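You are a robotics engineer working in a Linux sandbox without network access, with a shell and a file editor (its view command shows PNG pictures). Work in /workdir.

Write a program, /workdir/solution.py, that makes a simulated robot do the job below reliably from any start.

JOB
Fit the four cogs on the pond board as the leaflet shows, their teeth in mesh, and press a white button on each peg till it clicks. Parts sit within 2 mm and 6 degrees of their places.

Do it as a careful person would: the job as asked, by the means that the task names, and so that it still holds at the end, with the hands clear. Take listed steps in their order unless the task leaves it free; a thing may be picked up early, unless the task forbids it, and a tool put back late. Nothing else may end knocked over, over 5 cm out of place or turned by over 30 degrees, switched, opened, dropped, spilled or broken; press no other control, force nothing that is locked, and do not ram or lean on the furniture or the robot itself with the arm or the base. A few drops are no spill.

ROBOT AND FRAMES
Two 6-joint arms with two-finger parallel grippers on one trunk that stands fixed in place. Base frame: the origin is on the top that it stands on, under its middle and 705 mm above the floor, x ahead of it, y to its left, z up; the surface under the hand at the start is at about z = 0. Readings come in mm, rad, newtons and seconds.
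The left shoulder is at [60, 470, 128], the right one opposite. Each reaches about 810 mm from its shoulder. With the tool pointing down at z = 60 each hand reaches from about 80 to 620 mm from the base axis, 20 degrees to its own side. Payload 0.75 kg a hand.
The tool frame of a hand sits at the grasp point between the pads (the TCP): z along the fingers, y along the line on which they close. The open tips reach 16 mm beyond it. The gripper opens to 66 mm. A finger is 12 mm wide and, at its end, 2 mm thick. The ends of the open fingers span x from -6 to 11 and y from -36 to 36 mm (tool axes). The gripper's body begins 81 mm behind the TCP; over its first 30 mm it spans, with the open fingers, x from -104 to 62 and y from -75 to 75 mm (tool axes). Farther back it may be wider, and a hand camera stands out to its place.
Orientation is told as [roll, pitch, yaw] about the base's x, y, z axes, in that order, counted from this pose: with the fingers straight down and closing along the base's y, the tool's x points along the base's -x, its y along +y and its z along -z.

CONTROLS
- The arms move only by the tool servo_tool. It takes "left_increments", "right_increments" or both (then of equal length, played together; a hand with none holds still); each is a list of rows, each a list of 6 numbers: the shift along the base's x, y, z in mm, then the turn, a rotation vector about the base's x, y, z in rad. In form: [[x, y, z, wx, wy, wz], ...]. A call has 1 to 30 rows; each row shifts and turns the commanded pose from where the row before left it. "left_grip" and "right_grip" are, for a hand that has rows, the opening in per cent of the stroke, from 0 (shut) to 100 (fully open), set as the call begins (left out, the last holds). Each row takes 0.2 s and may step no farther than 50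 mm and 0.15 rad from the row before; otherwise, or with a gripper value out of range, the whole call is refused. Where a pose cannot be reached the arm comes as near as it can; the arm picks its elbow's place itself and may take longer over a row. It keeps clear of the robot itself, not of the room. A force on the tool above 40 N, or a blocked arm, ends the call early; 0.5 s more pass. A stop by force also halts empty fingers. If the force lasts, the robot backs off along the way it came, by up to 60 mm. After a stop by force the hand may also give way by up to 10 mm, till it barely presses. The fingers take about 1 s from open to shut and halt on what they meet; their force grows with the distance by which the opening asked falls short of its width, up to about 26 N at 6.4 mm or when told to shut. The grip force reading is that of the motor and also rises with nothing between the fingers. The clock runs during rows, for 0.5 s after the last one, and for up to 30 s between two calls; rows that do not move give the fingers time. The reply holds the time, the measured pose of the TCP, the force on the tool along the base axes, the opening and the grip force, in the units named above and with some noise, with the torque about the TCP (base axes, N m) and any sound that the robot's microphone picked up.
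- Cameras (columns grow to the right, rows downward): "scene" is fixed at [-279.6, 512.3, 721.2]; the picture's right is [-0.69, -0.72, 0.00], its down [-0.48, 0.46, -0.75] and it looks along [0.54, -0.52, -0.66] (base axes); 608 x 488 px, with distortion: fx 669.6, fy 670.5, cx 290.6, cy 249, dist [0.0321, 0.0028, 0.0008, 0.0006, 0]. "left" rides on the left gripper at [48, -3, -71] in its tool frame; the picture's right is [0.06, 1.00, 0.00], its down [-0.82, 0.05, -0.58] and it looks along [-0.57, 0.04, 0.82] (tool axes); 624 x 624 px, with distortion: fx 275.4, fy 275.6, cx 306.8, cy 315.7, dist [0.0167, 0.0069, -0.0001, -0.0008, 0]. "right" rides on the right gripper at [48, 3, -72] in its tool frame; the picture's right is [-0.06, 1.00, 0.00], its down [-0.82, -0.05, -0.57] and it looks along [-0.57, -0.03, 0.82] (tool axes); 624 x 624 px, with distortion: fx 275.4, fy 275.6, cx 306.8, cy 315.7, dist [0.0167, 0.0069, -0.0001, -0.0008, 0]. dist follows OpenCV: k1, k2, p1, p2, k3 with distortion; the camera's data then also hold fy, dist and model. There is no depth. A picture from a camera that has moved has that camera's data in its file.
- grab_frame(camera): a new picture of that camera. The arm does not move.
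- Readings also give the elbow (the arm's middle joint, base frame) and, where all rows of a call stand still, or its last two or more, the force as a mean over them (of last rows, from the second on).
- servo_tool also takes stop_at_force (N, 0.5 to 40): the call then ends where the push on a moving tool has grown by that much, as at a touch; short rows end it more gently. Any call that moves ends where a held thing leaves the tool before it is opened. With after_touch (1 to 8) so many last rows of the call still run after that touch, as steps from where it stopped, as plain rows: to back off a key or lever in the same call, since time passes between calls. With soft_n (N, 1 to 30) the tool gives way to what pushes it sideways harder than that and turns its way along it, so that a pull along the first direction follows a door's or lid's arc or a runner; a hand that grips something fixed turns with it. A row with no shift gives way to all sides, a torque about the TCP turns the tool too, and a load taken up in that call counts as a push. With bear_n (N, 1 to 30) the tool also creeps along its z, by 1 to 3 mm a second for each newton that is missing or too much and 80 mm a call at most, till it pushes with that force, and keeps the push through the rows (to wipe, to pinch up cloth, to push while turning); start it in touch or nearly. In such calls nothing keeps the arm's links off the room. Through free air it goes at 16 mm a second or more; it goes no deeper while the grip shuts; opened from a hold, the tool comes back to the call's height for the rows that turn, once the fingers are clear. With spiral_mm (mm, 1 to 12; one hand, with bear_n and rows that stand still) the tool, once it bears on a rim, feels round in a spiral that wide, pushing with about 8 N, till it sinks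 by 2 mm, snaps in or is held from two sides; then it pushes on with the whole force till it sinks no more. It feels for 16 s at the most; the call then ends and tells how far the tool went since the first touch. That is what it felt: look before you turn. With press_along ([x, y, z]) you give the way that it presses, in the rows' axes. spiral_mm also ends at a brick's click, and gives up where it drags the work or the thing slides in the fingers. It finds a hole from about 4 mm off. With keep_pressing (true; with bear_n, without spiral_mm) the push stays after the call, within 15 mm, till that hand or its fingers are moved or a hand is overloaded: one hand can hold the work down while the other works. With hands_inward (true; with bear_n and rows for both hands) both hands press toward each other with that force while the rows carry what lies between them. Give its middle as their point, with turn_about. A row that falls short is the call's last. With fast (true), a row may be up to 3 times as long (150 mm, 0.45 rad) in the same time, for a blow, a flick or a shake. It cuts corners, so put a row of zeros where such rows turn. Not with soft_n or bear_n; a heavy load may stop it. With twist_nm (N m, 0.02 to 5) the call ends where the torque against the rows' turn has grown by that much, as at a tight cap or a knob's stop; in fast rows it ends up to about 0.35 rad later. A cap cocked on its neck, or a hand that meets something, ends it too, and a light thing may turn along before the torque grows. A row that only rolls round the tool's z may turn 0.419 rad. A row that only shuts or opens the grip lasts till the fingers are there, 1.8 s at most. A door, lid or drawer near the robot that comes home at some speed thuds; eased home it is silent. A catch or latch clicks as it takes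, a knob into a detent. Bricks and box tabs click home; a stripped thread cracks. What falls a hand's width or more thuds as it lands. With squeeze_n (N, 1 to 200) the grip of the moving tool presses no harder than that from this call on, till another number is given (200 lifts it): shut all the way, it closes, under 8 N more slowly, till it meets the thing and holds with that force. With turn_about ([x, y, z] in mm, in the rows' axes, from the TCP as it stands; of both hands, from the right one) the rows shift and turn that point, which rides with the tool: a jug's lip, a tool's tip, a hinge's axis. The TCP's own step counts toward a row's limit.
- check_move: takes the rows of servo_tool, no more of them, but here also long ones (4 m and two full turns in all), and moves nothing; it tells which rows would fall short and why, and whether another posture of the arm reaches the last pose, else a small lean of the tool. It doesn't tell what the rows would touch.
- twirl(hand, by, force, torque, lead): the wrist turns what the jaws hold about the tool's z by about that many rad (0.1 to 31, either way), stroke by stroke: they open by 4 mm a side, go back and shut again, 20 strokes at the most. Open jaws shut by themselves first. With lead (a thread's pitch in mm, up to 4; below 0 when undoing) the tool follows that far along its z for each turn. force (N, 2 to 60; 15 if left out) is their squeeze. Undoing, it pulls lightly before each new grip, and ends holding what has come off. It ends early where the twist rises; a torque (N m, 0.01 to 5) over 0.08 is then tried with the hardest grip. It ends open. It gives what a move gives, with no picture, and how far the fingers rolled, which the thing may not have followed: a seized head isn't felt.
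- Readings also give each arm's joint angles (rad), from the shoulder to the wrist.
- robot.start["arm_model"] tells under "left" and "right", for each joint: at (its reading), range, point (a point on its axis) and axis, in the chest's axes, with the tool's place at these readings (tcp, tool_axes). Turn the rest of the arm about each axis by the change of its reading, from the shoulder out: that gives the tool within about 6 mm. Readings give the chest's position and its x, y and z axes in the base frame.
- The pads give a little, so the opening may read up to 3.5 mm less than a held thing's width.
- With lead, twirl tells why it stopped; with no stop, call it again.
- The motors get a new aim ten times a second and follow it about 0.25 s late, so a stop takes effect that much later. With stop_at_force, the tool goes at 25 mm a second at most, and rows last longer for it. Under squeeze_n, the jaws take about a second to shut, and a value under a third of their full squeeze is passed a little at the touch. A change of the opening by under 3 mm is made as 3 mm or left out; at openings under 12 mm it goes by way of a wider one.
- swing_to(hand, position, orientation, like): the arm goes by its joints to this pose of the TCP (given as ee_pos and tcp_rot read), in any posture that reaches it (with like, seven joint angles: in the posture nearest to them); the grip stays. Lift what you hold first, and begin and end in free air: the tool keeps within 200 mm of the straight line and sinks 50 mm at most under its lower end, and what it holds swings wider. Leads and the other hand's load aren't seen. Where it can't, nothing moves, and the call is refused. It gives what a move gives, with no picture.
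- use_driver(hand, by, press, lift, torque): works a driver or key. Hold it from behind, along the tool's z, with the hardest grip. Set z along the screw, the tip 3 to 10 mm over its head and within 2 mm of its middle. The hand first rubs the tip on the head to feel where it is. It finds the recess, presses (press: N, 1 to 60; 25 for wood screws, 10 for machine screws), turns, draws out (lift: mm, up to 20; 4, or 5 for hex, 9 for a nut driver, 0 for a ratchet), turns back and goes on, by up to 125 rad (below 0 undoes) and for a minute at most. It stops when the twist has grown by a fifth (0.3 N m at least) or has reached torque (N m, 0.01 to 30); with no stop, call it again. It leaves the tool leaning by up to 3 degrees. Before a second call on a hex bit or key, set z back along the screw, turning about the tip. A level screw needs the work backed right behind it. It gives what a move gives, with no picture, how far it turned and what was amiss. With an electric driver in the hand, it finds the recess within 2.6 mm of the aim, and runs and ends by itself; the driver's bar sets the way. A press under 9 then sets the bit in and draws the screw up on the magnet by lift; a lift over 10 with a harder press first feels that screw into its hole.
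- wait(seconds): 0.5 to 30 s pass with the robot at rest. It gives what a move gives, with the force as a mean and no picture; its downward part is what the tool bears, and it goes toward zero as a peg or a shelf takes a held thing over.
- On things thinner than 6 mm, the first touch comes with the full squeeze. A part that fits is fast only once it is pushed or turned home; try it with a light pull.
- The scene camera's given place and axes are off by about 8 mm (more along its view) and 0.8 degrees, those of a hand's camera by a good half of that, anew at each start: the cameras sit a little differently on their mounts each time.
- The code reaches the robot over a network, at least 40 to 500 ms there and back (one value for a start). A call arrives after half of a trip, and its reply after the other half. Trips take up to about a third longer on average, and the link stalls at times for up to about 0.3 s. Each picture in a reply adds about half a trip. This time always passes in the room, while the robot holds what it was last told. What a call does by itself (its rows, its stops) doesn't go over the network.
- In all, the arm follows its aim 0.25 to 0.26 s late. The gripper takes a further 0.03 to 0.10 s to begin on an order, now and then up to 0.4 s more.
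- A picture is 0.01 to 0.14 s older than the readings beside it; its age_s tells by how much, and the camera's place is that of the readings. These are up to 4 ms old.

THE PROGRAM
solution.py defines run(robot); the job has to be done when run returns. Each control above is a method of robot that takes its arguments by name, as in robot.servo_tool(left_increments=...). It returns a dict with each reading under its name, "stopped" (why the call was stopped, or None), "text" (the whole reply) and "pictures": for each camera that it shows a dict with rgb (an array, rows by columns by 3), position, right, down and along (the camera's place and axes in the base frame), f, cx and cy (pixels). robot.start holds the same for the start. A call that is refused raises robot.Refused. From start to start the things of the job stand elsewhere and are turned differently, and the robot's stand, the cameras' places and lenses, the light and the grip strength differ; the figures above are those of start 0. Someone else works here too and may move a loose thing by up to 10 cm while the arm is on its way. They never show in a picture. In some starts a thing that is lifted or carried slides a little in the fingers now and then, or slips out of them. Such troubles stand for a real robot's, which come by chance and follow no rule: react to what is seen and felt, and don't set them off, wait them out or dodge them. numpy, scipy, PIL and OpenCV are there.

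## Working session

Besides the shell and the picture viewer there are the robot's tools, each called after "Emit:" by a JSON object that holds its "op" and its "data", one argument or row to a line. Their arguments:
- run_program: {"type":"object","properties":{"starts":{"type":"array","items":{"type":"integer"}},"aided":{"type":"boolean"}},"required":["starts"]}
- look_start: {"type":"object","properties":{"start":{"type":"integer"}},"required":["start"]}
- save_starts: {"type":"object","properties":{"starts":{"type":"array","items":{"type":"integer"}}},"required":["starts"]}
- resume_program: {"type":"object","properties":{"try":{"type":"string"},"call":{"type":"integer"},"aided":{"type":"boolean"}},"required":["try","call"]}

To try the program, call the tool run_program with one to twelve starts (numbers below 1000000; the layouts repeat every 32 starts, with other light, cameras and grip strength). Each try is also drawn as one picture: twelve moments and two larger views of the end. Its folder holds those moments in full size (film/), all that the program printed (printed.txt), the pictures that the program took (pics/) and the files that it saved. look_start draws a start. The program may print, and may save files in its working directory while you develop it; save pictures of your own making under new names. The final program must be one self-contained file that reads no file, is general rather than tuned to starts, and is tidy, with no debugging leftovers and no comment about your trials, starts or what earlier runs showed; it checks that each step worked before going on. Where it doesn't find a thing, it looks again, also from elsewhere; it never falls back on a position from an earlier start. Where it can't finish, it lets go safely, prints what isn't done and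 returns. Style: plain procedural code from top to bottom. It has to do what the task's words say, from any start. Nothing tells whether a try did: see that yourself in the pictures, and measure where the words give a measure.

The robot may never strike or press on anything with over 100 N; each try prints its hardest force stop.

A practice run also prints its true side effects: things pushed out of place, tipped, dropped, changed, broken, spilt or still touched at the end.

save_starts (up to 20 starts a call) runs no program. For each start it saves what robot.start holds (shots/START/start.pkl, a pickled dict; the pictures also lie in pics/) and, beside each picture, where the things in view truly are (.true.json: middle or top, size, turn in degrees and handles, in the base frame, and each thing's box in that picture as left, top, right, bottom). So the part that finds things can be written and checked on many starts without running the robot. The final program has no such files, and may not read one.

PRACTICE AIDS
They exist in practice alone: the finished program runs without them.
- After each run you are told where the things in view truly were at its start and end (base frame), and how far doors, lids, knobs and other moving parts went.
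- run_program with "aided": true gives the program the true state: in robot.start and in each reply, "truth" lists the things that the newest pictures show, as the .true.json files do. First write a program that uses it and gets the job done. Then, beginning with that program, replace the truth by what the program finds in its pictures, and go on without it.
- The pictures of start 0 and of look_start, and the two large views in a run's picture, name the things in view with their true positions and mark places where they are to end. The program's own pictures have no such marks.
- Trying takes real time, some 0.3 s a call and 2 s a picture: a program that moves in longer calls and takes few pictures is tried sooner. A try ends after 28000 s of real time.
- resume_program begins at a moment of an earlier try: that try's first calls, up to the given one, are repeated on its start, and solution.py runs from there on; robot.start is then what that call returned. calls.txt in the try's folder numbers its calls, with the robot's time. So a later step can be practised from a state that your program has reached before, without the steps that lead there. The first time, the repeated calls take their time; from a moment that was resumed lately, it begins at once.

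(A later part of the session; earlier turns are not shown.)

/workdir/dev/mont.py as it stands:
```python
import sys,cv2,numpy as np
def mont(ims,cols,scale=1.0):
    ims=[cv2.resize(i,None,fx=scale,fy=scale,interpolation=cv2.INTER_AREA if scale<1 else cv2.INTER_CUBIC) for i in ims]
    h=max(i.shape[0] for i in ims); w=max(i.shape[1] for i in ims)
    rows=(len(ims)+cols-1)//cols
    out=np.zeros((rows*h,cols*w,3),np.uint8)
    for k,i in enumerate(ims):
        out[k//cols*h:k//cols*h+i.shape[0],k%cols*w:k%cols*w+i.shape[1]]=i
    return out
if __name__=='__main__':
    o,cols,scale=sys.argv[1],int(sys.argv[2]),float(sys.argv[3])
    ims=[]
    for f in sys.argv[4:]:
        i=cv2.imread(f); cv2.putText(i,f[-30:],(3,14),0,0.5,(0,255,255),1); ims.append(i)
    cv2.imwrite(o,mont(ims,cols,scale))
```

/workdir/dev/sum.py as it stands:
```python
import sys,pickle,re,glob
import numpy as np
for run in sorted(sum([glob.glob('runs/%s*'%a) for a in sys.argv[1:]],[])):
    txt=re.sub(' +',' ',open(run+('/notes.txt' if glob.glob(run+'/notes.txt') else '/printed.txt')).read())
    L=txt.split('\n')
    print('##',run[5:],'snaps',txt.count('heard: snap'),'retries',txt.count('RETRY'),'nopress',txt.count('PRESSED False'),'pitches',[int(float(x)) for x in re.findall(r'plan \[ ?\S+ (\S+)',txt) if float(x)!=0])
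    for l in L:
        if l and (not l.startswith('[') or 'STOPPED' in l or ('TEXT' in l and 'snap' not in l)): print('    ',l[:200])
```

Emit:
{"op": "run_program", "data": {
  "starts": [312,313,314,315,316,317,318,319,320,321,322,323]
}}

```text
start 312: the program ran to its end; ended at 484 s after 427 calls; force stops 0; side effects: none; picture: runs/021_start312/film.png
truly, at the start (base frame, mm): cog board middle [327.0, 141.0, 26.0], turned -98.0 degrees; red cog middle [309.0, 467.0, 20.0], turned 78.0 degrees; yellow cog middle [268.0, -45.0, 18.0], turned 20.0 degrees; blue cog middle [356.0, -88.0, 18.0], turned 64.0 degrees; green cog middle [314.0, 352.0, 18.0], turned 40.0 degrees; peg button middle [223.0, 461.0, 15.0], turned -92.0 degrees; peg button middle [225.0, 401.0, 15.0], turned -92.0 degrees; peg button middle [228.0, 340.0, 15.0], turned -92.0 degrees; peg button middle [274.0, -119.0, 15.0], turned -90.0 degrees; wooden play tray middle [310.0, -77.0, 7.0], turned -90.0 degrees; green stacking ring middle [365.0, -215.0, 9.0], turned -90.0 degrees; leaflet middle [596.0, 127.0, 133.0], turned -89.0 degrees; wooden play tray middle [272.0, 429.0, 7.0], turned -92.0 degrees; blue stacking ring middle [285.0, -270.0, 9.0], turned -90.0 degrees; yellow stacking ring middle [500.0, -225.0, 61.0], turned -90.0 degrees; orange stacking ring middle [500.0, -225.0, 43.0], turned -90.0 degrees
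truly, at the end (base frame, mm): cog board middle [327.0, 141.0, 26.0], turned -98.0 degrees; red cog middle [326.0, 196.0, 33.0], turned -98.0 degrees; yellow cog middle [349.0, 144.0, 31.0], turned 9.0 degrees; blue cog middle [309.0, 117.0, 31.0], turned 64.0 degrees; green cog middle [344.0, 78.0, 31.0], turned 15.0 degrees; peg button middle [349.0, 144.0, 53.0], turned -120.0 degrees; peg button middle [309.0, 117.0, 53.0], turned -121.0 degrees; peg button middle [326.0, 196.0, 53.0], turned -117.0 degrees; peg button middle [344.0, 78.0, 53.0], turned -55.0 degrees; blue cylinder block middle [308.0, -393.0, 19.0], turned -73.0 degrees; wooden play tray middle [272.0, 429.0, 7.0], turned -92.0 degrees; red cube block middle [330.0, -340.0, 16.0], turned -90.0 degrees; yellow triangle block middle [335.0, -443.0, 19.0], turned -56.0 degrees; blue stacking ring middle [285.0, -270.0, 9.0], turned -90.0 degrees; green hexagon block middle [308.0, -499.0, 19.0], turned -39.0 degrees; shape sorter lid middle [463.0, -415.0, 89.0], turned to -0.0 degrees (shut 0.0, open 115.0)
truly, parts that move: shape sorter lid turns from 0 (shut) to 115 (open) degrees: -0 at the start, -0 to -0 on the way, -0 at the end
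All four cogs are on their pegs, and all four buttons have clicked.

start 313: the program ran to its end; ended at 524 s after 425 calls; force stops 0; side effects: none; picture: runs/021_start313/film.png
truly, at the start (base frame, mm): cog board middle [357.0, 38.0, 26.0], turned -94.0 degrees; red cog middle [321.0, 354.0, 20.0], turned 80.0 degrees; yellow cog middle [258.0, -142.0, 18.0], turned 21.0 degrees; blue cog middle [346.0, -184.0, 18.0], turned 65.0 degrees; green cog middle [331.0, 239.0, 18.0], turned 42.0 degrees; peg button middle [235.0, 343.0, 15.0], turned -90.0 degrees; peg button middle [239.0, 283.0, 15.0], turned -90.0 degrees; peg button middle [246.0, 224.0, 15.0], turned -90.0 degrees; peg button middle [265.0, -215.0, 15.0], turned -89.0 degrees; wooden play tray middle [300.0, -173.0, 7.0], turned -89.0 degrees; green stacking ring middle [365.0, -315.0, 9.0], turned -90.0 degrees; yellow stacking ring middle [500.0, -325.0, 61.0], turned -90.0 degrees; orange stacking ring middle [500.0, -325.0, 43.0], turned -90.0 degrees; wooden play tray middle [285.0, 314.0, 7.0], turned -90.0 degrees; red stacking ring middle [500.0, -325.0, 25.0], turned -90.0 degrees; blue stacking ring middle [285.0, -370.0, 9.0], turned -90.0 degrees
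truly, at the end (base frame, mm): cog board middle [356.0, 37.0, 26.0], turned -94.0 degrees; red cog middle [351.0, 91.0, 33.0], turned -94.0 degrees; yellow cog middle [378.0, 41.0, 31.0], turned 51.0 degrees; blue cog middle [340.0, 11.0, 31.0], turned 95.0 degrees; green cog middle [378.0, -26.0, 31.0], turned -10.0 degrees; peg button middle [378.0, 41.0, 53.0], turned -115.0 degrees; peg button middle [340.0, 11.0, 53.0], turned -118.0 degrees; peg button middle [351.0, 91.0, 53.0], turned -115.0 degrees; peg button middle [378.0, -25.0, 53.0], turned -61.0 degrees; blue stacking ring middle [285.0, -370.0, 9.0], turned -90.0 degrees; wooden play tray middle [285.0, 314.0, 7.0], turned -90.0 degrees; red cube block middle [330.0, -440.0, 16.0], turned -90.0 degrees; blue cylinder block middle [308.0, -493.0, 19.0], turned -73.0 degrees; green stacking ring middle [365.0, -315.0, 9.0], turned -90.0 degrees; yellow triangle block middle [335.0, -543.0, 19.0], turned -56.0 degrees; teal fish ball middle [478.0, 384.0, 52.0], turned -90.0 degrees
truly, parts that move: shape sorter lid turns from 0 (shut) to 115 (open) degrees: -0 at the start, -0 to -0 on the way, -0 at the end; left birch drawer slides from 0 (shut) to 304 (open) mm: 0 at the start, 0 to 0 on the way, 0 at the end; top grey drawer slides from 0 (shut) to 296 (open) mm: 0 at the start, 0 to 0 on the way, 0 at the end
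All four cogs are on their pegs, and all four buttons have clicked.

start 314: the program ran to its end; ended at 636 s after 446 calls; force stops 0; side effects: none; picture: runs/021_start314/film.png
truly, at the start (base frame, mm): cog board middle [238.0, 44.0, 26.0], turned -103.0 degrees; red cog middle [327.0, 379.0, 20.0], turned 77.0 degrees; yellow cog middle [251.0, -143.0, 18.0], turned 20.0 degrees; blue cog middle [339.0, -187.0, 18.0], turned 64.0 degrees; green cog middle [330.0, 264.0, 18.0], turned 39.0 degrees; peg button middle [240.0, 373.0, 15.0], turned -93.0 degrees; peg button middle [242.0, 313.0, 15.0], turned -93.0 degrees; peg button middle [245.0, 253.0, 15.0], turned -93.0 degrees; peg button middle [257.0, -217.0, 15.0], turned -90.0 degrees; wooden play tray middle [293.0, -175.0, 7.0], turned -90.0 degrees; wooden play tray middle [289.0, 341.0, 7.0], turned -93.0 degrees; teal fish ball middle [478.0, 384.0, 52.0], turned -90.0 degrees; leaflet middle [566.0, 29.0, 133.0], turned -94.0 degrees; green stacking ring middle [365.0, -315.0, 9.0], turned -90.0 degrees; green and orange spiky ball middle [579.0, 369.0, 59.0], turned 11.0 degrees; yellow stacking ring middle [500.0, -325.0, 61.0], turned -90.0 degrees
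truly, at the end (base frame, mm): cog board middle [238.0, 44.0, 26.0], turned -103.0 degrees; red cog middle [242.0, 98.0, 33.0], turned -104.0 degrees; yellow cog middle [260.0, 45.0, 31.0], turned 41.0 degrees; blue cog middle [218.0, 21.0, 31.0], turned 110.0 degrees; green cog middle [250.0, -20.0, 31.0], turned 10.0 degrees; peg button middle [218.0, 22.0, 53.0], turned -128.0 degrees; peg button middle [261.0, 45.0, 53.0], turned -127.0 degrees; peg button middle [243.0, 99.0, 53.0], turned -125.0 degrees; peg button middle [249.0, -21.0, 53.0], turned -58.0 degrees; blue stacking ring middle [285.0, -370.0, 9.0], turned -90.0 degrees; wooden play tray middle [289.0, 341.0, 7.0], turned -93.0 degrees; red cube block middle [330.0, -440.0, 16.0], turned -90.0 degrees; blue cylinder block middle [308.0, -493.0, 19.0], turned -73.0 degrees; green stacking ring middle [365.0, -315.0, 9.0], turned -90.0 degrees; yellow triangle block middle [335.0, -543.0, 19.0], turned -56.0 degrees; teal fish ball middle [478.0, 384.0, 52.0], turned -90.0 degrees
truly, parts that move: shape sorter lid turns from 0 (shut) to 115 (open) degrees: -0 at the start, -0 to -0 on the way, -0 at the end; top grey drawer slides from 0 (shut) to 296 (open) mm: 0 at the start, 0 to 0 on the way, 0 at the end
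The yellow cog: it is not seen on its peg.
All four cogs are on their pegs, and all four buttons have clicked.

start 315: the program ran to its end; ended at 505 s after 414 calls; force stops 0; side effects: none; picture: runs/021_start315/film.png
truly, at the start (base frame, mm): cog board middle [252.0, 41.0, 26.0], turned -30.0 degrees; red cog middle [319.0, 365.0, 20.0], turned 80.0 degrees; yellow cog middle [251.0, -143.0, 18.0], turned 20.0 degrees; blue cog middle [339.0, -187.0, 18.0], turned 64.0 degrees; green cog middle [328.0, 250.0, 18.0], turned 42.0 degrees; peg button middle [233.0, 355.0, 15.0], turned -90.0 degrees; peg button middle [237.0, 295.0, 15.0], turned -90.0 degrees; peg button middle [243.0, 235.0, 15.0], turned -90.0 degrees; peg button middle [257.0, -217.0, 15.0], turned -90.0 degrees; wooden play tray middle [293.0, -175.0, 7.0], turned -90.0 degrees; leaflet middle [522.0, 34.0, 133.0], turned -87.0 degrees; green stacking ring middle [365.0, -315.0, 9.0], turned -90.0 degrees; yellow stacking ring middle [500.0, -325.0, 61.0], turned -90.0 degrees; orange stacking ring middle [500.0, -325.0, 43.0], turned -90.0 degrees; red stacking ring middle [500.0, -325.0, 25.0], turned -90.0 degrees; wooden play tray middle [283.0, 325.0, 7.0], turned -90.0 degrees
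truly, at the end (base frame, mm): cog board middle [251.0, 42.0, 26.0], turned -30.0 degrees; red cog middle [201.0, 61.0, 33.0], turned -30.0 degrees; yellow cog middle [257.0, 64.0, 31.0], turned 43.0 degrees; blue cog middle [267.0, 16.0, 31.0], turned 106.0 degrees; green cog middle [317.0, 34.0, 31.0], turned 26.0 degrees; peg button middle [267.0, 16.0, 53.0], turned -122.0 degrees; peg button middle [257.0, 64.0, 53.0], turned -122.0 degrees; peg button middle [201.0, 61.0, 53.0], turned -125.0 degrees; peg button middle [317.0, 34.0, 53.0], turned -58.0 degrees; blue stacking ring middle [285.0, -370.0, 9.0], turned -90.0 degrees; wooden play tray middle [283.0, 325.0, 7.0], turned -90.0 degrees; red cube block middle [330.0, -440.0, 16.0], turned -90.0 degrees; blue cylinder block middle [308.0, -493.0, 19.0], turned -73.0 degrees; green stacking ring middle [365.0, -315.0, 9.0], turned -90.0 degrees; yellow triangle block middle [335.0, -543.0, 19.0], turned -56.0 degrees; shape sorter lid middle [463.0, -515.0, 89.0], turned to -0.0 degrees (shut 0.0, open 115.0)
truly, parts that move: left birch drawer slides from 0 (shut) to 304 (open) mm: 0 at the start, 0 to 0 on the way, 0 at the end; shape sorter lid turns from 0 (shut) to 115 (open) degrees: -0 at the start, -0 to -0 on the way, -0 at the end; top grey drawer slides from 0 (shut) to 296 (open) mm: 0 at the start, 0 to 0 on the way, 0 at the end
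All four cogs are on their pegs, and all four buttons have clicked.

start 316: the program ran to its end; ended at 569 s after 404 calls; force stops 0; side effects: none; picture: runs/021_start316/film.png
truly, at the start (base frame, mm): cog board middle [322.0, 40.0, 26.0], turned -89.0 degrees; red cog middle [322.0, 392.0, 20.0], turned 73.0 degrees; yellow cog middle [258.0, -141.0, 18.0], turned 23.0 degrees; blue cog middle [348.0, -181.0, 18.0], turned 67.0 degrees; green cog middle [317.0, 277.0, 18.0], turned 35.0 degrees; peg button middle [235.0, 392.0, 15.0], turned -97.0 degrees; peg button middle [232.0, 332.0, 15.0], turned -97.0 degrees; peg button middle [231.0, 271.0, 15.0], turned -97.0 degrees; peg button middle [268.0, -215.0, 15.0], turned -87.0 degrees; wooden play tray middle [302.0, -171.0, 7.0], turned -87.0 degrees; leaflet middle [558.0, -13.0, 133.0], turned -90.0 degrees; wooden play tray middle [281.0, 356.0, 7.0], turned -97.0 degrees; green stacking ring middle [365.0, -315.0, 9.0], turned -90.0 degrees; teal fish ball middle [478.0, 384.0, 52.0], turned -90.0 degrees; yellow stacking ring middle [500.0, -325.0, 61.0], turned -90.0 degrees; blue stacking ring middle [285.0, -370.0, 9.0], turned -90.0 degrees
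truly, at the end (base frame, mm): cog board middle [322.0, 40.0, 26.0], turned -89.0 degrees; red cog middle [313.0, 94.0, 33.0], turned -89.0 degrees; yellow cog middle [344.0, 46.0, 31.0], turned 55.0 degrees; blue cog middle [308.0, 13.0, 31.0], turned 99.0 degrees; green cog middle [349.0, -20.0, 31.0], turned -5.0 degrees; peg button middle [308.0, 13.0, 53.0], turned -128.0 degrees; peg button middle [344.0, 46.0, 53.0], turned -125.0 degrees; peg button middle [313.0, 94.0, 53.0], turned -125.0 degrees; peg button middle [349.0, -20.0, 53.0], turned -57.0 degrees; blue stacking ring middle [285.0, -370.0, 9.0], turned -90.0 degrees; wooden play tray middle [281.0, 356.0, 7.0], turned -97.0 degrees; red cube block middle [330.0, -440.0, 16.0], turned -90.0 degrees; blue cylinder block middle [308.0, -493.0, 19.0], turned -73.0 degrees; green stacking ring middle [365.0, -315.0, 9.0], turned -90.0 degrees; yellow triangle block middle [335.0, -543.0, 19.0], turned -56.0 degrees; teal fish ball middle [478.0, 384.0, 52.0], turned -90.0 degrees
truly, parts that move: shape sorter lid turns from 0 (shut) to 115 (open) degrees: -0 at the start, -0 to -0 on the way, -0 at the end; top grey drawer slides from 0 (shut) to 296 (open) mm: 0 at the start, 0 to 0 on the way, 0 at the end
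All four cogs are on their pegs, and all four buttons have clicked.

start 317: the program ran to its end; ended at 494 s after 426 calls; force stops 0; side effects: none; picture: runs/021_start317/film.png
truly, at the start (base frame, mm): cog board middle [321.0, 42.0, 26.0], turned 16.0 degrees; red cog middle [303.0, 389.0, 20.0], turned 80.0 degrees; yellow cog middle [251.0, -138.0, 18.0], turned 16.0 degrees; blue cog middle [336.0, -188.0, 18.0], turned 60.0 degrees; green cog middle [313.0, 274.0, 18.0], turned 42.0 degrees; peg button middle [217.0, 378.0, 15.0], turned -90.0 degrees; peg button middle [221.0, 318.0, 15.0], turned -90.0 degrees; peg button middle [228.0, 258.0, 15.0], turned -90.0 degrees; peg button middle [252.0, -212.0, 15.0], turned -94.0 degrees; wooden play tray middle [291.0, -173.0, 7.0], turned -94.0 degrees; leaflet middle [582.0, 5.0, 133.0], turned -95.0 degrees; green stacking ring middle [365.0, -315.0, 9.0], turned -90.0 degrees; wooden play tray middle [267.0, 349.0, 7.0], turned -90.0 degrees; yellow stacking ring middle [500.0, -325.0, 61.0], turned -90.0 degrees; orange stacking ring middle [500.0, -325.0, 43.0], turned -90.0 degrees; red stacking ring middle [500.0, -325.0, 25.0], turned -90.0 degrees
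truly, at the end (base frame, mm): cog board middle [321.0, 41.0, 26.0], turned 16.0 degrees; red cog middle [271.0, 19.0, 33.0], turned 16.0 degrees; yellow cog middle [309.0, 61.0, 31.0], turned 52.0 degrees; blue cog middle [351.0, 35.0, 31.0], turned 102.0 degrees; green cog middle [372.0, 83.0, 31.0], turned 10.0 degrees; peg button middle [372.0, 83.0, 53.0], turned -113.0 degrees; peg button middle [271.0, 19.0, 53.0], turned -126.0 degrees; peg button middle [309.0, 61.0, 53.0], turned -120.0 degrees; peg button middle [350.0, 35.0, 53.0], turned -36.0 degrees; blue stacking ring middle [285.0, -370.0, 9.0], turned -90.0 degrees; wooden play tray middle [267.0, 349.0, 7.0], turned -90.0 degrees; red cube block middle [330.0, -440.0, 16.0], turned -90.0 degrees; blue cylinder block middle [308.0, -493.0, 19.0], turned -73.0 degrees; green stacking ring middle [365.0, -315.0, 9.0], turned -90.0 degrees; yellow triangle block middle [335.0, -543.0, 19.0], turned -56.0 degrees; teal fish ball middle [478.0, 384.0, 52.0], turned -90.0 degrees
truly, parts that move: left birch drawer slides from 0 (shut) to 304 (open) mm: 0 at the start, 0 to 0 on the way, 0 at the end; shape sorter lid turns from 0 (shut) to 115 (open) degrees: -0 at the start, -0 to -0 on the way, -0 at the end; top grey drawer slides from 0 (shut) to 296 (open) mm: 0 at the start, 0 to 0 on the way, 0 at the end
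All four cogs are on their pegs, and all four buttons have clicked.

start 318: the program ran to its end; ended at 588 s after 427 calls; force stops 0; side effects: none; picture: runs/021_start318/film.png
truly, at the start (base frame, mm): cog board middle [303.0, 42.0, 26.0], turned -9.0 degrees; red cog middle [330.0, 358.0, 20.0], turned 82.0 degrees; yellow cog middle [253.0, -135.0, 18.0], turned 18.0 degrees; blue cog middle [339.0, -182.0, 18.0], turned 62.0 degrees; green cog middle [343.0, 243.0, 18.0], turned 44.0 degrees; peg button middle [244.0, 344.0, 15.0], turned -88.0 degrees; peg button middle [251.0, 284.0, 15.0], turned -88.0 degrees; peg button middle [259.0, 225.0, 15.0], turned -88.0 degrees; peg button middle [255.0, -209.0, 15.0], turned -92.0 degrees; wooden play tray middle [293.0, -168.0, 7.0], turned -92.0 degrees; leaflet middle [549.0, -9.0, 133.0], turned -88.0 degrees; green stacking ring middle [365.0, -315.0, 9.0], turned -90.0 degrees; yellow stacking ring middle [500.0, -325.0, 61.0], turned -90.0 degrees; orange stacking ring middle [500.0, -325.0, 43.0], turned -90.0 degrees; red stacking ring middle [500.0, -325.0, 25.0], turned -90.0 degrees; blue stacking ring middle [285.0, -370.0, 9.0], turned -90.0 degrees
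truly, at the end (base frame, mm): cog board middle [303.0, 42.0, 26.0], turned -9.0 degrees; red cog middle [248.0, 43.0, 33.0], turned -9.0 degrees; yellow cog middle [301.0, 64.0, 31.0], turned 64.0 degrees; blue cog middle [327.0, 24.0, 31.0], turned 101.0 degrees; green cog middle [367.0, 57.0, 31.0], turned 16.0 degrees; peg button middle [367.0, 58.0, 53.0], turned -114.0 degrees; peg button middle [301.0, 64.0, 53.0], turned -116.0 degrees; peg button middle [248.0, 43.0, 53.0], turned -120.0 degrees; peg button middle [327.0, 23.0, 53.0], turned -61.0 degrees; blue stacking ring middle [285.0, -370.0, 9.0], turned -90.0 degrees; red cube block middle [330.0, -440.0, 16.0], turned -90.0 degrees; wooden play tray middle [295.0, 316.0, 7.0], turned -88.0 degrees; blue cylinder block middle [308.0, -493.0, 19.0], turned -73.0 degrees; green stacking ring middle [365.0, -315.0, 9.0], turned -90.0 degrees; yellow triangle block middle [335.0, -543.0, 19.0], turned -56.0 degrees; shape sorter lid middle [463.0, -515.0, 89.0], turned to -0.0 degrees (shut 0.0, open 115.0)
truly, parts that move: shape sorter lid turns from 0 (shut) to 115 (open) degrees: -0 at the start, -0 to -0 on the way, -0 at the end; top grey drawer slides from 0 (shut) to 296 (open) mm: 0 at the start, 0 to 0 on the way, 0 at the end
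All four cogs are on their pegs, and all four buttons have clicked.

start 319: the program ran to its end; ended at 553 s after 435 calls; force stops 0; side effects: none; picture: runs/021_start319/film.png
truly, at the start (base frame, mm): cog board middle [282.0, 24.0, 26.0], turned -14.0 degrees; red cog middle [307.0, 395.0, 20.0], turned 80.0 degrees; yellow cog middle [268.0, -143.0, 18.0], turned 19.0 degrees; blue cog middle [356.0, -188.0, 18.0], turned 63.0 degrees; green cog middle [317.0, 280.0, 18.0], turned 42.0 degrees; peg button middle [222.0, 384.0, 15.0], turned -90.0 degrees; peg button middle [226.0, 324.0, 15.0], turned -90.0 degrees; peg button middle [232.0, 264.0, 15.0], turned -90.0 degrees; peg button middle [273.0, -217.0, 15.0], turned -91.0 degrees; wooden play tray middle [310.0, -175.0, 7.0], turned -91.0 degrees; teal fish ball middle [478.0, 384.0, 52.0], turned -90.0 degrees; leaflet middle [534.0, 48.0, 133.0], turned -88.0 degrees; wooden play tray middle [272.0, 355.0, 7.0], turned -90.0 degrees; green and orange spiky ball middle [579.0, 369.0, 59.0], turned 11.0 degrees; clear scalloped dish middle [531.0, 408.0, 15.0], turned -90.0 degrees; green stacking ring middle [365.0, -315.0, 9.0], turned -90.0 degrees
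truly, at the end (base frame, mm): cog board middle [281.0, 23.0, 26.0], turned -14.0 degrees; red cog middle [227.0, 28.0, 33.0], turned -14.0 degrees; yellow cog middle [281.0, 46.0, 31.0], turned 58.0 degrees; blue cog middle [304.0, 3.0, 31.0], turned 98.0 degrees; green cog middle [346.0, 34.0, 31.0], turned 9.0 degrees; peg button middle [281.0, 46.0, 53.0], turned -125.0 degrees; peg button middle [227.0, 28.0, 53.0], turned -121.0 degrees; peg button middle [346.0, 34.0, 53.0], turned -119.0 degrees; peg button middle [304.0, 3.0, 53.0], turned -62.0 degrees; wooden play tray middle [272.0, 355.0, 7.0], turned -90.0 degrees; blue stacking ring middle [285.0, -370.0, 9.0], turned -90.0 degrees; red cube block middle [330.0, -440.0, 16.0], turned -90.0 degrees; blue cylinder block middle [308.0, -493.0, 19.0], turned -73.0 degrees; green stacking ring middle [365.0, -315.0, 9.0], turned -90.0 degrees; yellow triangle block middle [335.0, -543.0, 19.0], turned -56.0 degrees; teal fish ball middle [478.0, 384.0, 52.0], turned -90.0 degrees
truly, parts that move: left birch drawer slides from 0 (shut) to 304 (open) mm: 0 at the start, 0 to 0 on the way, 0 at the end; shape sorter lid turns from 0 (shut) to 115 (open) degrees: -0 at the start, -0 to -0 on the way, -0 at the end; top grey drawer slides from 0 (shut) to 296 (open) mm: 0 at the start, 0 to 0 on the way, 0 at the end
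All four cogs are on their pegs, and all four buttons have clicked.

start 320: the program ran to its end; ended at 540 s after 410 calls; force stops 0; side effects: none; picture: runs/021_start320/film.png
truly, at the start (base frame, mm): cog board middle [273.0, 43.0, 26.0], turned 37.0 degrees; red cog middle [314.0, 366.0, 20.0], turned 78.0 degrees; yellow cog middle [251.0, -143.0, 18.0], turned 20.0 degrees; blue cog middle [339.0, -187.0, 18.0], turned 64.0 degrees; green cog middle [319.0, 251.0, 18.0], turned 40.0 degrees; peg button middle [228.0, 360.0, 15.0], turned -92.0 degrees; peg button middle [229.0, 300.0, 15.0], turned -92.0 degrees; peg button middle [233.0, 239.0, 15.0], turned -92.0 degrees; peg button middle [257.0, -217.0, 15.0], turned -90.0 degrees; leaflet middle [528.0, 16.0, 133.0], turned -86.0 degrees; wooden play tray middle [277.0, 328.0, 7.0], turned -92.0 degrees; wooden play tray middle [293.0, -175.0, 7.0], turned -90.0 degrees; teal fish ball middle [478.0, 384.0, 52.0], turned -90.0 degrees; green and orange spiky ball middle [579.0, 369.0, 59.0], turned 11.0 degrees; clear scalloped dish middle [531.0, 408.0, 15.0], turned -90.0 degrees; green stacking ring middle [365.0, -315.0, 9.0], turned -90.0 degrees
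truly, at the end (base frame, mm): cog board middle [273.0, 43.0, 26.0], turned 37.0 degrees; red cog middle [235.0, 5.0, 33.0], turned 36.0 degrees; yellow cog middle [255.0, 57.0, 31.0], turned 38.0 degrees; blue cog middle [303.0, 47.0, 31.0], turned 94.0 degrees; green cog middle [306.0, 100.0, 31.0], turned 2.0 degrees; peg button middle [303.0, 47.0, 53.0], turned -128.0 degrees; peg button middle [306.0, 100.0, 53.0], turned -113.0 degrees; peg button middle [255.0, 57.0, 53.0], turned -124.0 degrees; blue stacking ring middle [285.0, -370.0, 9.0], turned -90.0 degrees; wooden play tray middle [277.0, 328.0, 7.0], turned -92.0 degrees; red cube block middle [330.0, -440.0, 16.0], turned -90.0 degrees; blue cylinder block middle [308.0, -493.0, 19.0], turned -73.0 degrees; green stacking ring middle [365.0, -315.0, 9.0], turned -90.0 degrees; yellow triangle block middle [335.0, -543.0, 19.0], turned -56.0 degrees; shape sorter lid middle [463.0, -515.0, 89.0], turned to -0.0 degrees (shut 0.0, open 115.0); wooden play tray middle [293.0, -175.0, 7.0], turned -90.0 degrees
truly, parts that move: shape sorter lid turns from 0 (shut) to 115 (open) degrees: -0 at the start, -0 to -0 on the way, -0 at the end
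All four cogs are on their pegs, and all four buttons have clicked.

start 321: the program ran to its end; ended at 492 s after 402 calls; force stops 0; side effects: none; picture: runs/021_start321/film.png
truly, at the start (base frame, mm): cog board middle [290.0, 42.0, 26.0], turned -91.0 degrees; red cog middle [317.0, 355.0, 20.0], turned 73.0 degrees; yellow cog middle [252.0, -139.0, 18.0], turned 19.0 degrees; blue cog middle [339.0, -184.0, 18.0], turned 63.0 degrees; green cog middle [312.0, 240.0, 18.0], turned 35.0 degrees; peg button middle [230.0, 355.0, 15.0], turned -97.0 degrees; peg button middle [227.0, 295.0, 15.0], turned -97.0 degrees; peg button middle [226.0, 235.0, 15.0], turned -97.0 degrees; peg button middle [257.0, -213.0, 15.0], turned -91.0 degrees; wooden play tray middle [294.0, -172.0, 7.0], turned -91.0 degrees; leaflet middle [568.0, -9.0, 133.0], turned -98.0 degrees; wooden play tray middle [277.0, 319.0, 7.0], turned -97.0 degrees; green stacking ring middle [365.0, -315.0, 9.0], turned -90.0 degrees; yellow stacking ring middle [500.0, -325.0, 61.0], turned -90.0 degrees; orange stacking ring middle [500.0, -325.0, 43.0], turned -90.0 degrees; red stacking ring middle [500.0, -325.0, 25.0], turned -90.0 degrees
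truly, at the end (base frame, mm): cog board middle [290.0, 42.0, 26.0], turned -91.0 degrees; red cog middle [283.0, 96.0, 33.0], turned -92.0 degrees; yellow cog middle [312.0, 47.0, 31.0], turned 55.0 degrees; blue cog middle [275.0, 15.0, 31.0], turned 96.0 degrees; green cog middle [315.0, -19.0, 31.0], turned -5.0 degrees; peg button middle [312.0, 47.0, 53.0], turned -126.0 degrees; peg button middle [283.0, 96.0, 53.0], turned -120.0 degrees; peg button middle [276.0, 15.0, 53.0], turned -129.0 degrees; peg button middle [315.0, -19.0, 53.0], turned -61.0 degrees; blue stacking ring middle [285.0, -370.0, 9.0], turned -90.0 degrees; wooden play tray middle [276.0, 319.0, 7.0], turned -97.0 degrees; red cube block middle [330.0, -440.0, 16.0], turned -90.0 degrees; blue cylinder block middle [308.0, -493.0, 19.0], turned -73.0 degrees; green stacking ring middle [365.0, -315.0, 9.0], turned -90.0 degrees; yellow triangle block middle [335.0, -543.0, 19.0], turned -56.0 degrees; teal fish ball middle [478.0, 384.0, 52.0], turned -90.0 degrees
truly, parts that move: left birch drawer slides from 0 (shut) to 304 (open) mm: 0 at the start, 0 to 0 on the way, 0 at the end; shape sorter lid turns from 0 (shut) to 115 (open) degrees: -0 at the start, -0 to -0 on the way, -0 at the end; top grey drawer slides from 0 (shut) to 296 (open) mm: 0 at the start, 0 to 0 on the way, 0 at the end
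All four cogs are on their pegs, and all four buttons have clicked.

start 322: the program ran to its end; ended at 528 s after 408 calls; force stops 0; side effects: none; picture: runs/021_start322/film.png
truly, at the start (base frame, mm): cog board middle [319.0, 95.0, 26.0], turned -96.0 degrees; red cog middle [311.0, 408.0, 20.0], turned 80.0 degrees; yellow cog middle [251.0, -93.0, 18.0], turned 20.0 degrees; blue cog middle [339.0, -137.0, 18.0], turned 64.0 degrees; green cog middle [319.0, 293.0, 18.0], turned 42.0 degrees; peg button middle [225.0, 399.0, 15.0], turned -90.0 degrees; peg button middle [229.0, 339.0, 15.0], turned -90.0 degrees; peg button middle [234.0, 279.0, 15.0], turned -90.0 degrees; peg button middle [257.0, -167.0, 15.0], turned -90.0 degrees; teal fish ball middle [478.0, 434.0, 52.0], turned -90.0 degrees; green and orange spiky ball middle [579.0, 419.0, 59.0], turned 11.0 degrees; wooden play tray middle [293.0, -125.0, 7.0], turned -90.0 degrees; clear scalloped dish middle [531.0, 458.0, 15.0], turned -90.0 degrees; pink and blue spiky ball middle [536.0, 519.0, 59.0], turned 13.0 degrees; wooden play tray middle [275.0, 369.0, 7.0], turned -90.0 degrees; leaflet middle [527.0, 67.0, 133.0], turned -94.0 degrees
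truly, at the end (base frame, mm): cog board middle [319.0, 95.0, 26.0], turned -96.0 degrees; red cog middle [316.0, 150.0, 33.0], turned -95.0 degrees; yellow cog middle [342.0, 99.0, 31.0], turned 11.0 degrees; blue cog middle [302.0, 70.0, 31.0], turned 92.0 degrees; green cog middle [339.0, 32.0, 31.0], turned 19.0 degrees; peg button middle [302.0, 70.0, 53.0], turned -119.0 degrees; peg button middle [341.0, 99.0, 53.0], turned -116.0 degrees; peg button middle [316.0, 150.0, 53.0], turned -130.0 degrees; peg button middle [339.0, 32.0, 53.0], turned -63.0 degrees; wooden play tray middle [275.0, 369.0, 7.0], turned -90.0 degrees; red cube block middle [330.0, -390.0, 16.0], turned -90.0 degrees; blue cylinder block middle [308.0, -443.0, 19.0], turned -73.0 degrees; blue stacking ring middle [285.0, -320.0, 9.0], turned -90.0 degrees; yellow triangle block middle [335.0, -493.0, 19.0], turned -56.0 degrees; green stacking ring middle [365.0, -265.0, 9.0], turned -90.0 degrees; green hexagon block middle [308.0, -549.0, 19.0], turned -39.0 degrees
truly, parts that move: shape sorter lid turns from 0 (shut) to 115 (open) degrees: -0 at the start, -0 to -0 on the way, -0 at the end; left birch drawer slides from 0 (shut) to 304 (open) mm: 0 at the start, 0 to 0 on the way, 0 at the end; top grey drawer slides from 0 (shut) to 296 (open) mm: 0 at the start, 0 to 0 on the way, 0 at the end
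All four cogs are on their pegs, and all four buttons have clicked.

start 323: the program ran to its end; ended at 598 s after 428 calls; force stops 0; side effects: none; picture: runs/021_start323/film.png
truly, at the start (base frame, mm): cog board middle [304.0, 36.0, 26.0], turned -178.0 degrees; red cog middle [329.0, 342.0, 20.0], turned 76.0 degrees; yellow cog middle [263.0, -139.0, 18.0], turned 19.0 degrees; blue cog middle [350.0, -184.0, 18.0], turned 63.0 degrees; green cog middle [330.0, 227.0, 18.0], turned 38.0 degrees; peg button middle [242.0, 338.0, 15.0], turned -94.0 degrees; peg button middle [242.0, 278.0, 15.0], turned -94.0 degrees; peg button middle [244.0, 218.0, 15.0], turned -94.0 degrees; peg button middle [268.0, -213.0, 15.0], turned -91.0 degrees; wooden play tray middle [305.0, -171.0, 7.0], turned -91.0 degrees; green stacking ring middle [365.0, -315.0, 9.0], turned -90.0 degrees; wooden play tray middle [290.0, 305.0, 7.0], turned -94.0 degrees; yellow stacking ring middle [500.0, -325.0, 61.0], turned -90.0 degrees; leaflet middle [613.0, -2.0, 133.0], turned -88.0 degrees; orange stacking ring middle [500.0, -325.0, 43.0], turned -90.0 degrees; red stacking ring middle [500.0, -325.0, 25.0], turned -90.0 degrees
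truly, at the end (base frame, mm): cog board middle [304.0, 35.0, 26.0], turned -178.0 degrees; red cog middle [357.0, 46.0, 33.0], turned -178.0 degrees; yellow cog middle [310.0, 13.0, 31.0], turned 37.0 degrees; blue cog middle [277.0, 48.0, 31.0], turned 88.0 degrees; green cog middle [245.0, 6.0, 31.0], turned -2.0 degrees; peg button middle [357.0, 45.0, 53.0], turned -125.0 degrees; peg button middle [244.0, 6.0, 53.0], turned -128.0 degrees; peg button middle [277.0, 48.0, 53.0], turned -127.0 degrees; blue stacking ring middle [285.0, -370.0, 9.0], turned -90.0 degrees; red cube block middle [330.0, -440.0, 16.0], turned -90.0 degrees; wooden play tray middle [290.0, 305.0, 7.0], turned -94.0 degrees; blue cylinder block middle [308.0, -493.0, 19.0], turned -73.0 degrees; green stacking ring middle [365.0, -315.0, 9.0], turned -90.0 degrees; yellow triangle block middle [335.0, -543.0, 19.0], turned -56.0 degrees; shape sorter lid middle [463.0, -515.0, 89.0], turned to -0.0 degrees (shut 0.0, open 115.0); teal fish ball middle [478.0, 384.0, 52.0], turned -90.0 degrees
truly, parts that move: shape sorter lid turns from 0 (shut) to 115 (open) degrees: -0 at the start, -0 to -0 on the way, -0 at the end
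All four cogs are on their pegs, and all four buttons have clicked.
```

```bash
cd /workdir && python3 dev/sum.py 021 | grep -v "All four"
```

```text
## 021_start312 snaps 4 retries 0 nopress 0 pitches [-24, -18]
## 021_start313 snaps 4 retries 0 nopress 0 pitches [-12, -6]
## 021_start314 snaps 4 retries 0 nopress 0 pitches []
     The yellow cog: it is not seen on its peg.
## 021_start315 snaps 4 retries 0 nopress 0 pitches [-6]
## 021_start316 snaps 4 retries 0 nopress 0 pitches [-12, -6]
## 021_start317 snaps 4 retries 0 nopress 0 pitches [-12, -6, -6]
## 021_start318 snaps 4 retries 0 nopress 0 pitches [-12]
## 021_start319 snaps 4 retries 0 nopress 0 pitches []
## 021_start320 snaps 4 retries 0 nopress 0 pitches [-6]
## 021_start321 snaps 4 retries 0 nopress 0 pitches [-6]
## 021_start322 snaps 4 retries 0 nopress 0 pitches [-12, -12, -6]
## 021_start323 snaps 4 retries 0 nopress 0 pitches []
```

```bash
cd /workdir && ls runs/021_start320/film runs/021_start320/pics | head -30; ls runs/021_start320/pics | tail -3; ls runs/021_start323/pics | tail -3; tail -32 runs/021_start314/notes.txt | cut -c1-150; cat dev/crop.py
```

```text
runs/021_start320/film:
00_0s.png
01_23s.png
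02_51s.png
03_82s.png
04_108s.png
05_139s.png
06_174s.png
07_219s.png
08_272s.png
09_357s.png
10_440s.png
11_540s.png

runs/021_start320/pics:
000_left.json
000_left.png
000_right.json
000_right.png
000_scene.json
000_scene.png
006_right.json
006_right.png
010_right.json
010_right.png
014_right.json
014_right.png
018_right.json
018_right.png
021_right.json
450_right.png
453_right.json
453_right.png
461_left.png
471_left.json
471_left.png
[406] press 3.0 [-0.34  0.25 -1.11] [2.6, 4.6, 20.2]
[409] PRESSED True
[410] board 505 [-0.14 -0.14 -0.11  0.01 -0.01  0.  ]
[410] seat white 1.0 [-0.34  0.44 25.21] [-0.18  0.07] -0.01
[413] board 324 [ 0.01 -0.93  0.27  0.07 -0.05  0.06]
[413] seat red 0.64 [ 0.05 -0.07  1.12] [-0.51 -0.23] -0.35
[413] angle red -0.35
[416] board 449 [-0.58  0.76  0.03  0.01 -0.03 -0.05]
[416] seat yellow 0.37 [-0.87  0.46 -1.37] [0.17 0.61] 144.15
[418] board 417 [ 0.27  0.06  0.4  -0.02 -0.01 -0.02]
[418] seat yellow 0.32 [-0.68  0.24 -0.53] [-0.1   0.99] 144.38
[420] board 450 [-0.3  -0.2  -0.29 -0.   -0.04  0.02]
[420] seat yellow 0.39 [-0.67  0.74 -1.41] [ 0.66 -1.19] 143.64
The yellow cog: it is not seen on its peg.
[423] board 460 [-0.08 -0.   -0.11  0.04 -0.04  0.  ]
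[423] seat yellow 0.48 [-0.61  0.25 -1.  ] [ 0.94 -0.76] 144.38
[423] angle yellow 0.81
[426] board 457 [ 0.73 -0.33 -0.09 -0.06  0.    0.01]
[426] seat blue 0.59 [0.19 0.56 0.48] [-0.64 -0.95] 161.46
[426] angle blue -0.82
[429] board 503 [ 0.12  0.41 -0.18 -0.05  0.06 -0.02]
[429] seat green 0.63 [-0.26  0.53  0.06] [0.22 0.47] 88.46
[429] angle green 4.49
[430] board 503 [-0.04 -0.03  0.1  -0.01  0.02 -0.  ]
[430] seat green 0.61 [-0.27  0.43  0.25] [0.3  0.46] 88.46
[433] board 436 [ 0.54 -0.08 -0.14  0.01  0.02 -0.03]
[435] descent [-0.09 -0.87 -1.06] [1.7, 2.7, 2.9]
[438] width 20.6 [-0.08  0.54  0.84]
[443] board 448 [-0.02 -0.25 -0.04 -0.01  0.04  0.01]
[443] seat green 0.6 [-0.53  0.39  0.33] [-0.47  0.63] 83.79
[443] angle green -0.17
All four cogs are on their pegs, and all four buttons have clicked.
import sys,pickle; sys.path[:0]=['.','dev']
import numpy as np,cv2
from mont import mont
log,kp=pickle.load(open(sys.argv[1]+'/log.pkl','rb'))
box=[int(v) for v in sys.argv[2].split(',')]; z=float(sys.argv[3])
ims=[]
for i in map(int,sys.argv[4:]):
    while log[i][0]!='grab_frame': i+=1
    im=(255*(log[i][2]['pictures'][log[i][1]['camera']]['rgb'][box[1]:box[3],box[0]:box[2],::-1]/255.)**.6).astype(np.uint8); im=cv2.resize(im,None,fx=z,fy=z,interpolation=cv2.INTER_CUBIC); cv2.putText(im,str(i),(3,14),0,.5,(0,255,255)); ims.append(im)
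cv2.imwrite('view/a.png',mont(ims,4))
```

View /workdir/runs/021_start320/film.png

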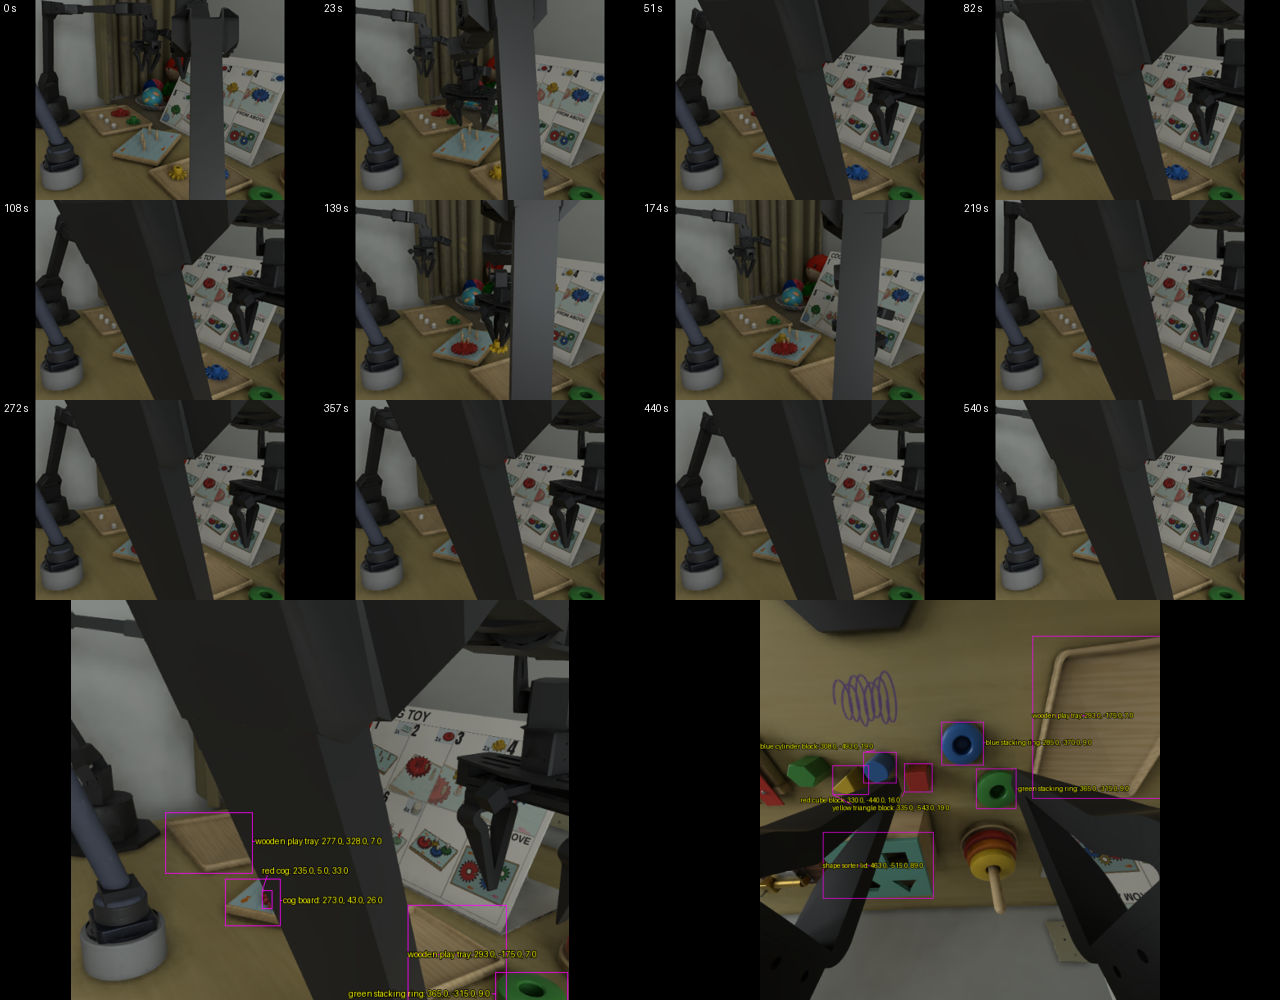

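```bash
cd /workdir && cat > dev/last.py <<'E'
import sys,glob; sys.path[:0]=['.','dev']
import numpy as np,cv2
from mont import mont
ims=[]
for a in sys.argv[1:]:
    a,_,k=a.partition(':')
    for run in sorted(glob.glob('runs/%s*'%a)):
        f=sorted(glob.glob(run+'/pics/*.png'),key=lambda p:int(p.split('/')[-1].split('_')[0]))[-int(k or 1)]
        im=cv2.imread(f)[20:440,102:522]; im=(255*(im/255.)**.7).astype(np.uint8)
        if len(sys.argv)==2: im=cv2.resize(im,(320,320),interpolation=cv2.INTER_AREA)
        cv2.putText(im,run[5:]+' '+f.split('/')[-1],(3,14),0,.45,(0,255,255)); ims.append(im)
cv2.imwrite('view/a.png',mont(ims,4 if len(ims)>3 else 3))
E
python3 dev/last.py 021_start320 021_start323 021_start314:7
```

```text
(no output)
```

View /workdir/view/a.png

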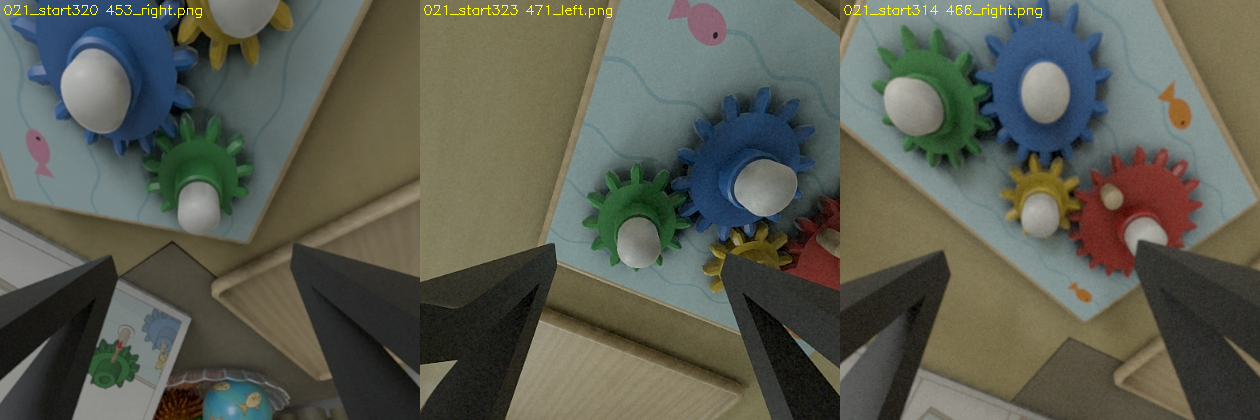

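```bash
cd /workdir && python3 dev/last.py 021_start320:4 021_start320:3 021_start323:5 021_start323:4; grep -h "seat white" runs/021_start320/notes.txt runs/021_start323/notes.txt; grep -h "seat \(red\|yellow\|blue\|green\)" runs/02[01]*/notes.txt | awk '{print $4,$3}' | sort -n | head -12 | tr '\n' ';'
```

```text
[199] seat white 1.0 [ 0.02 -0.29 27.34] [ 0.19 -0.21] 0.0
[216] seat white 1.0 [ 0.19 -0.27 26.  ] [ 0.22 -0.25] 0.03
[255] seat white 0.72 [-0.31  0.69 29.56] [1.22 0.18] 0.07
[273] seat white 0.62 [-0.49  1.64 30.47] [ 0.63 -0.57] 0.06
[275] seat white 0.59 [-0.63  1.57 29.59] [ 0.93 -0.19] 0.02
[317] seat white 1.0 [ 0.12 -0.77 27.2 ] [-0.03 -0.3 ] 0.01
[340] seat white 0.99 [ 0.07 -0.38 26.11] [-0.1   0.01] 0.01
[384] seat white 1.0 [ 0.31 -0.29 27.29] [0.33 0.03] -0.0
[398] seat white 1.0 [ 0.21 -0.24 25.72] [ 0.14 -0.17] -0.0
[206] seat white 1.0 [-0.24 -0.18 26.62] [-0.14  0.12] -0.03
[221] seat white 1.0 [-0.5   0.11 25.  ] [-0.02  0.19] -0.03
[256] seat white 1.0 [-0.54  0.15 27.24] [-0.18 -0.13] 0.01
[274] seat white 1.0 [-0.3   0.01 25.91] [-0.2  -0.02] -0.03
[319] seat white 1.0 [-0.24 -0.15 26.46] [0.02 0.04] 0.01
[338] seat white 0.99 [-0.54  0.   25.04] [-0.03  0.08] -0.02
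[381] seat white 0.94 [-0.62 -0.48 27.02] [ 0.07 -0.48] 0.01
[395] seat white 0.98 [-0.44 -0.4  25.43] [ 0.16 -0.7 ] -0.01
0.0 yellow;0.0 yellow;0.0 yellow;0.0 yellow;0.0 yellow;0.0 yellow;0.0 yellow;0.0 yellow;0.0 yellow;0.0 yellow;0.0 yellow;0.0 yellow;
```

View /workdir/view/a.png

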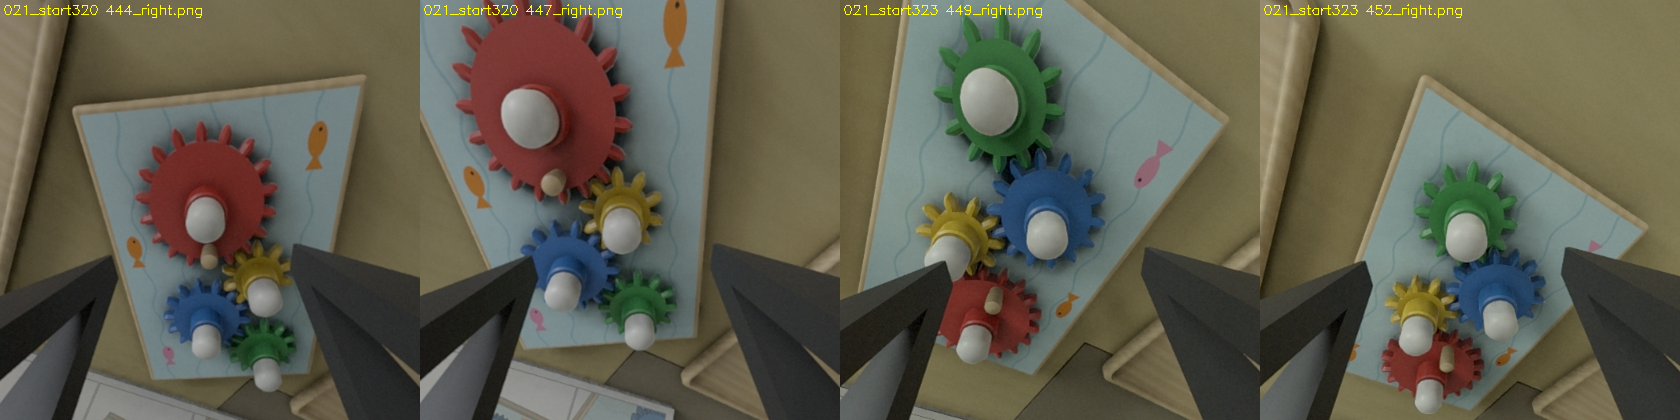

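```bash
cd /workdir && grep "seat white" runs/01[45]*/notes.txt runs/02[01]*/notes.txt | sed 's/\[ /[/g; s/runs.//; s/.notes.txt//' | awk '$4<0.75' | cut -c1-120; python3 dev/crop.py runs/021_start320 200,60,440,340 1.4 255 273 275
```

```text
015_start101:[219] seat white 0.63 [-0.97 -0.12 28.72] [1.21 0.46] 0.07
015_start102:[258] seat white 0.61 [-1.55 -0.7  30.94] [0.4  1.33] -0.08
015_start102:[274] seat white 0.7 [-1.73 -0.59 30.05] [0.52 0.88] 0.04
015_start102:[276] seat white 0.66 [0.27 -0.22 26.33] [0.36 0.42] 0.0
015_start107:[416] seat white 0.0 [-0. -0. 27.] [0. -0.] -0.0
015_start107:[418] seat white 0.07 [0.74  0.34 28.71] [0.03 -0.  ] -0.0
015_start107:[420] seat white 0.0 [-0. -0. 27.] [0. -0.] -0.0
020_start305:[261] seat white 0.61 [0.2  -0.19 27.97] [-0.07  0.73] -0.0
020_start305:[276] seat white 0.73 [-0.43 -1.2  28.86] [0.04 1.04] 0.07
020_start308:[283] seat white 0.6 [0.11 -1.34 29.11] [-0.67  0.87] 0.12
021_start315:[287] seat white 0.74 [-0.03 -0.19 26.42] [0.46 0.2 ] 0.02
021_start318:[291] seat white 0.62 [-1.32  0.34 29.56] [1.18 0.22] 0.01
021_start320:[255] seat white 0.72 [-0.31  0.69 29.56] [1.22 0.18] 0.07
021_start320:[273] seat white 0.62 [-0.49  1.64 30.47] [0.63 -0.57] 0.06
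021_start320:[275] seat white 0.59 [-0.63  1.57 29.59] [0.93 -0.19] 0.02
```

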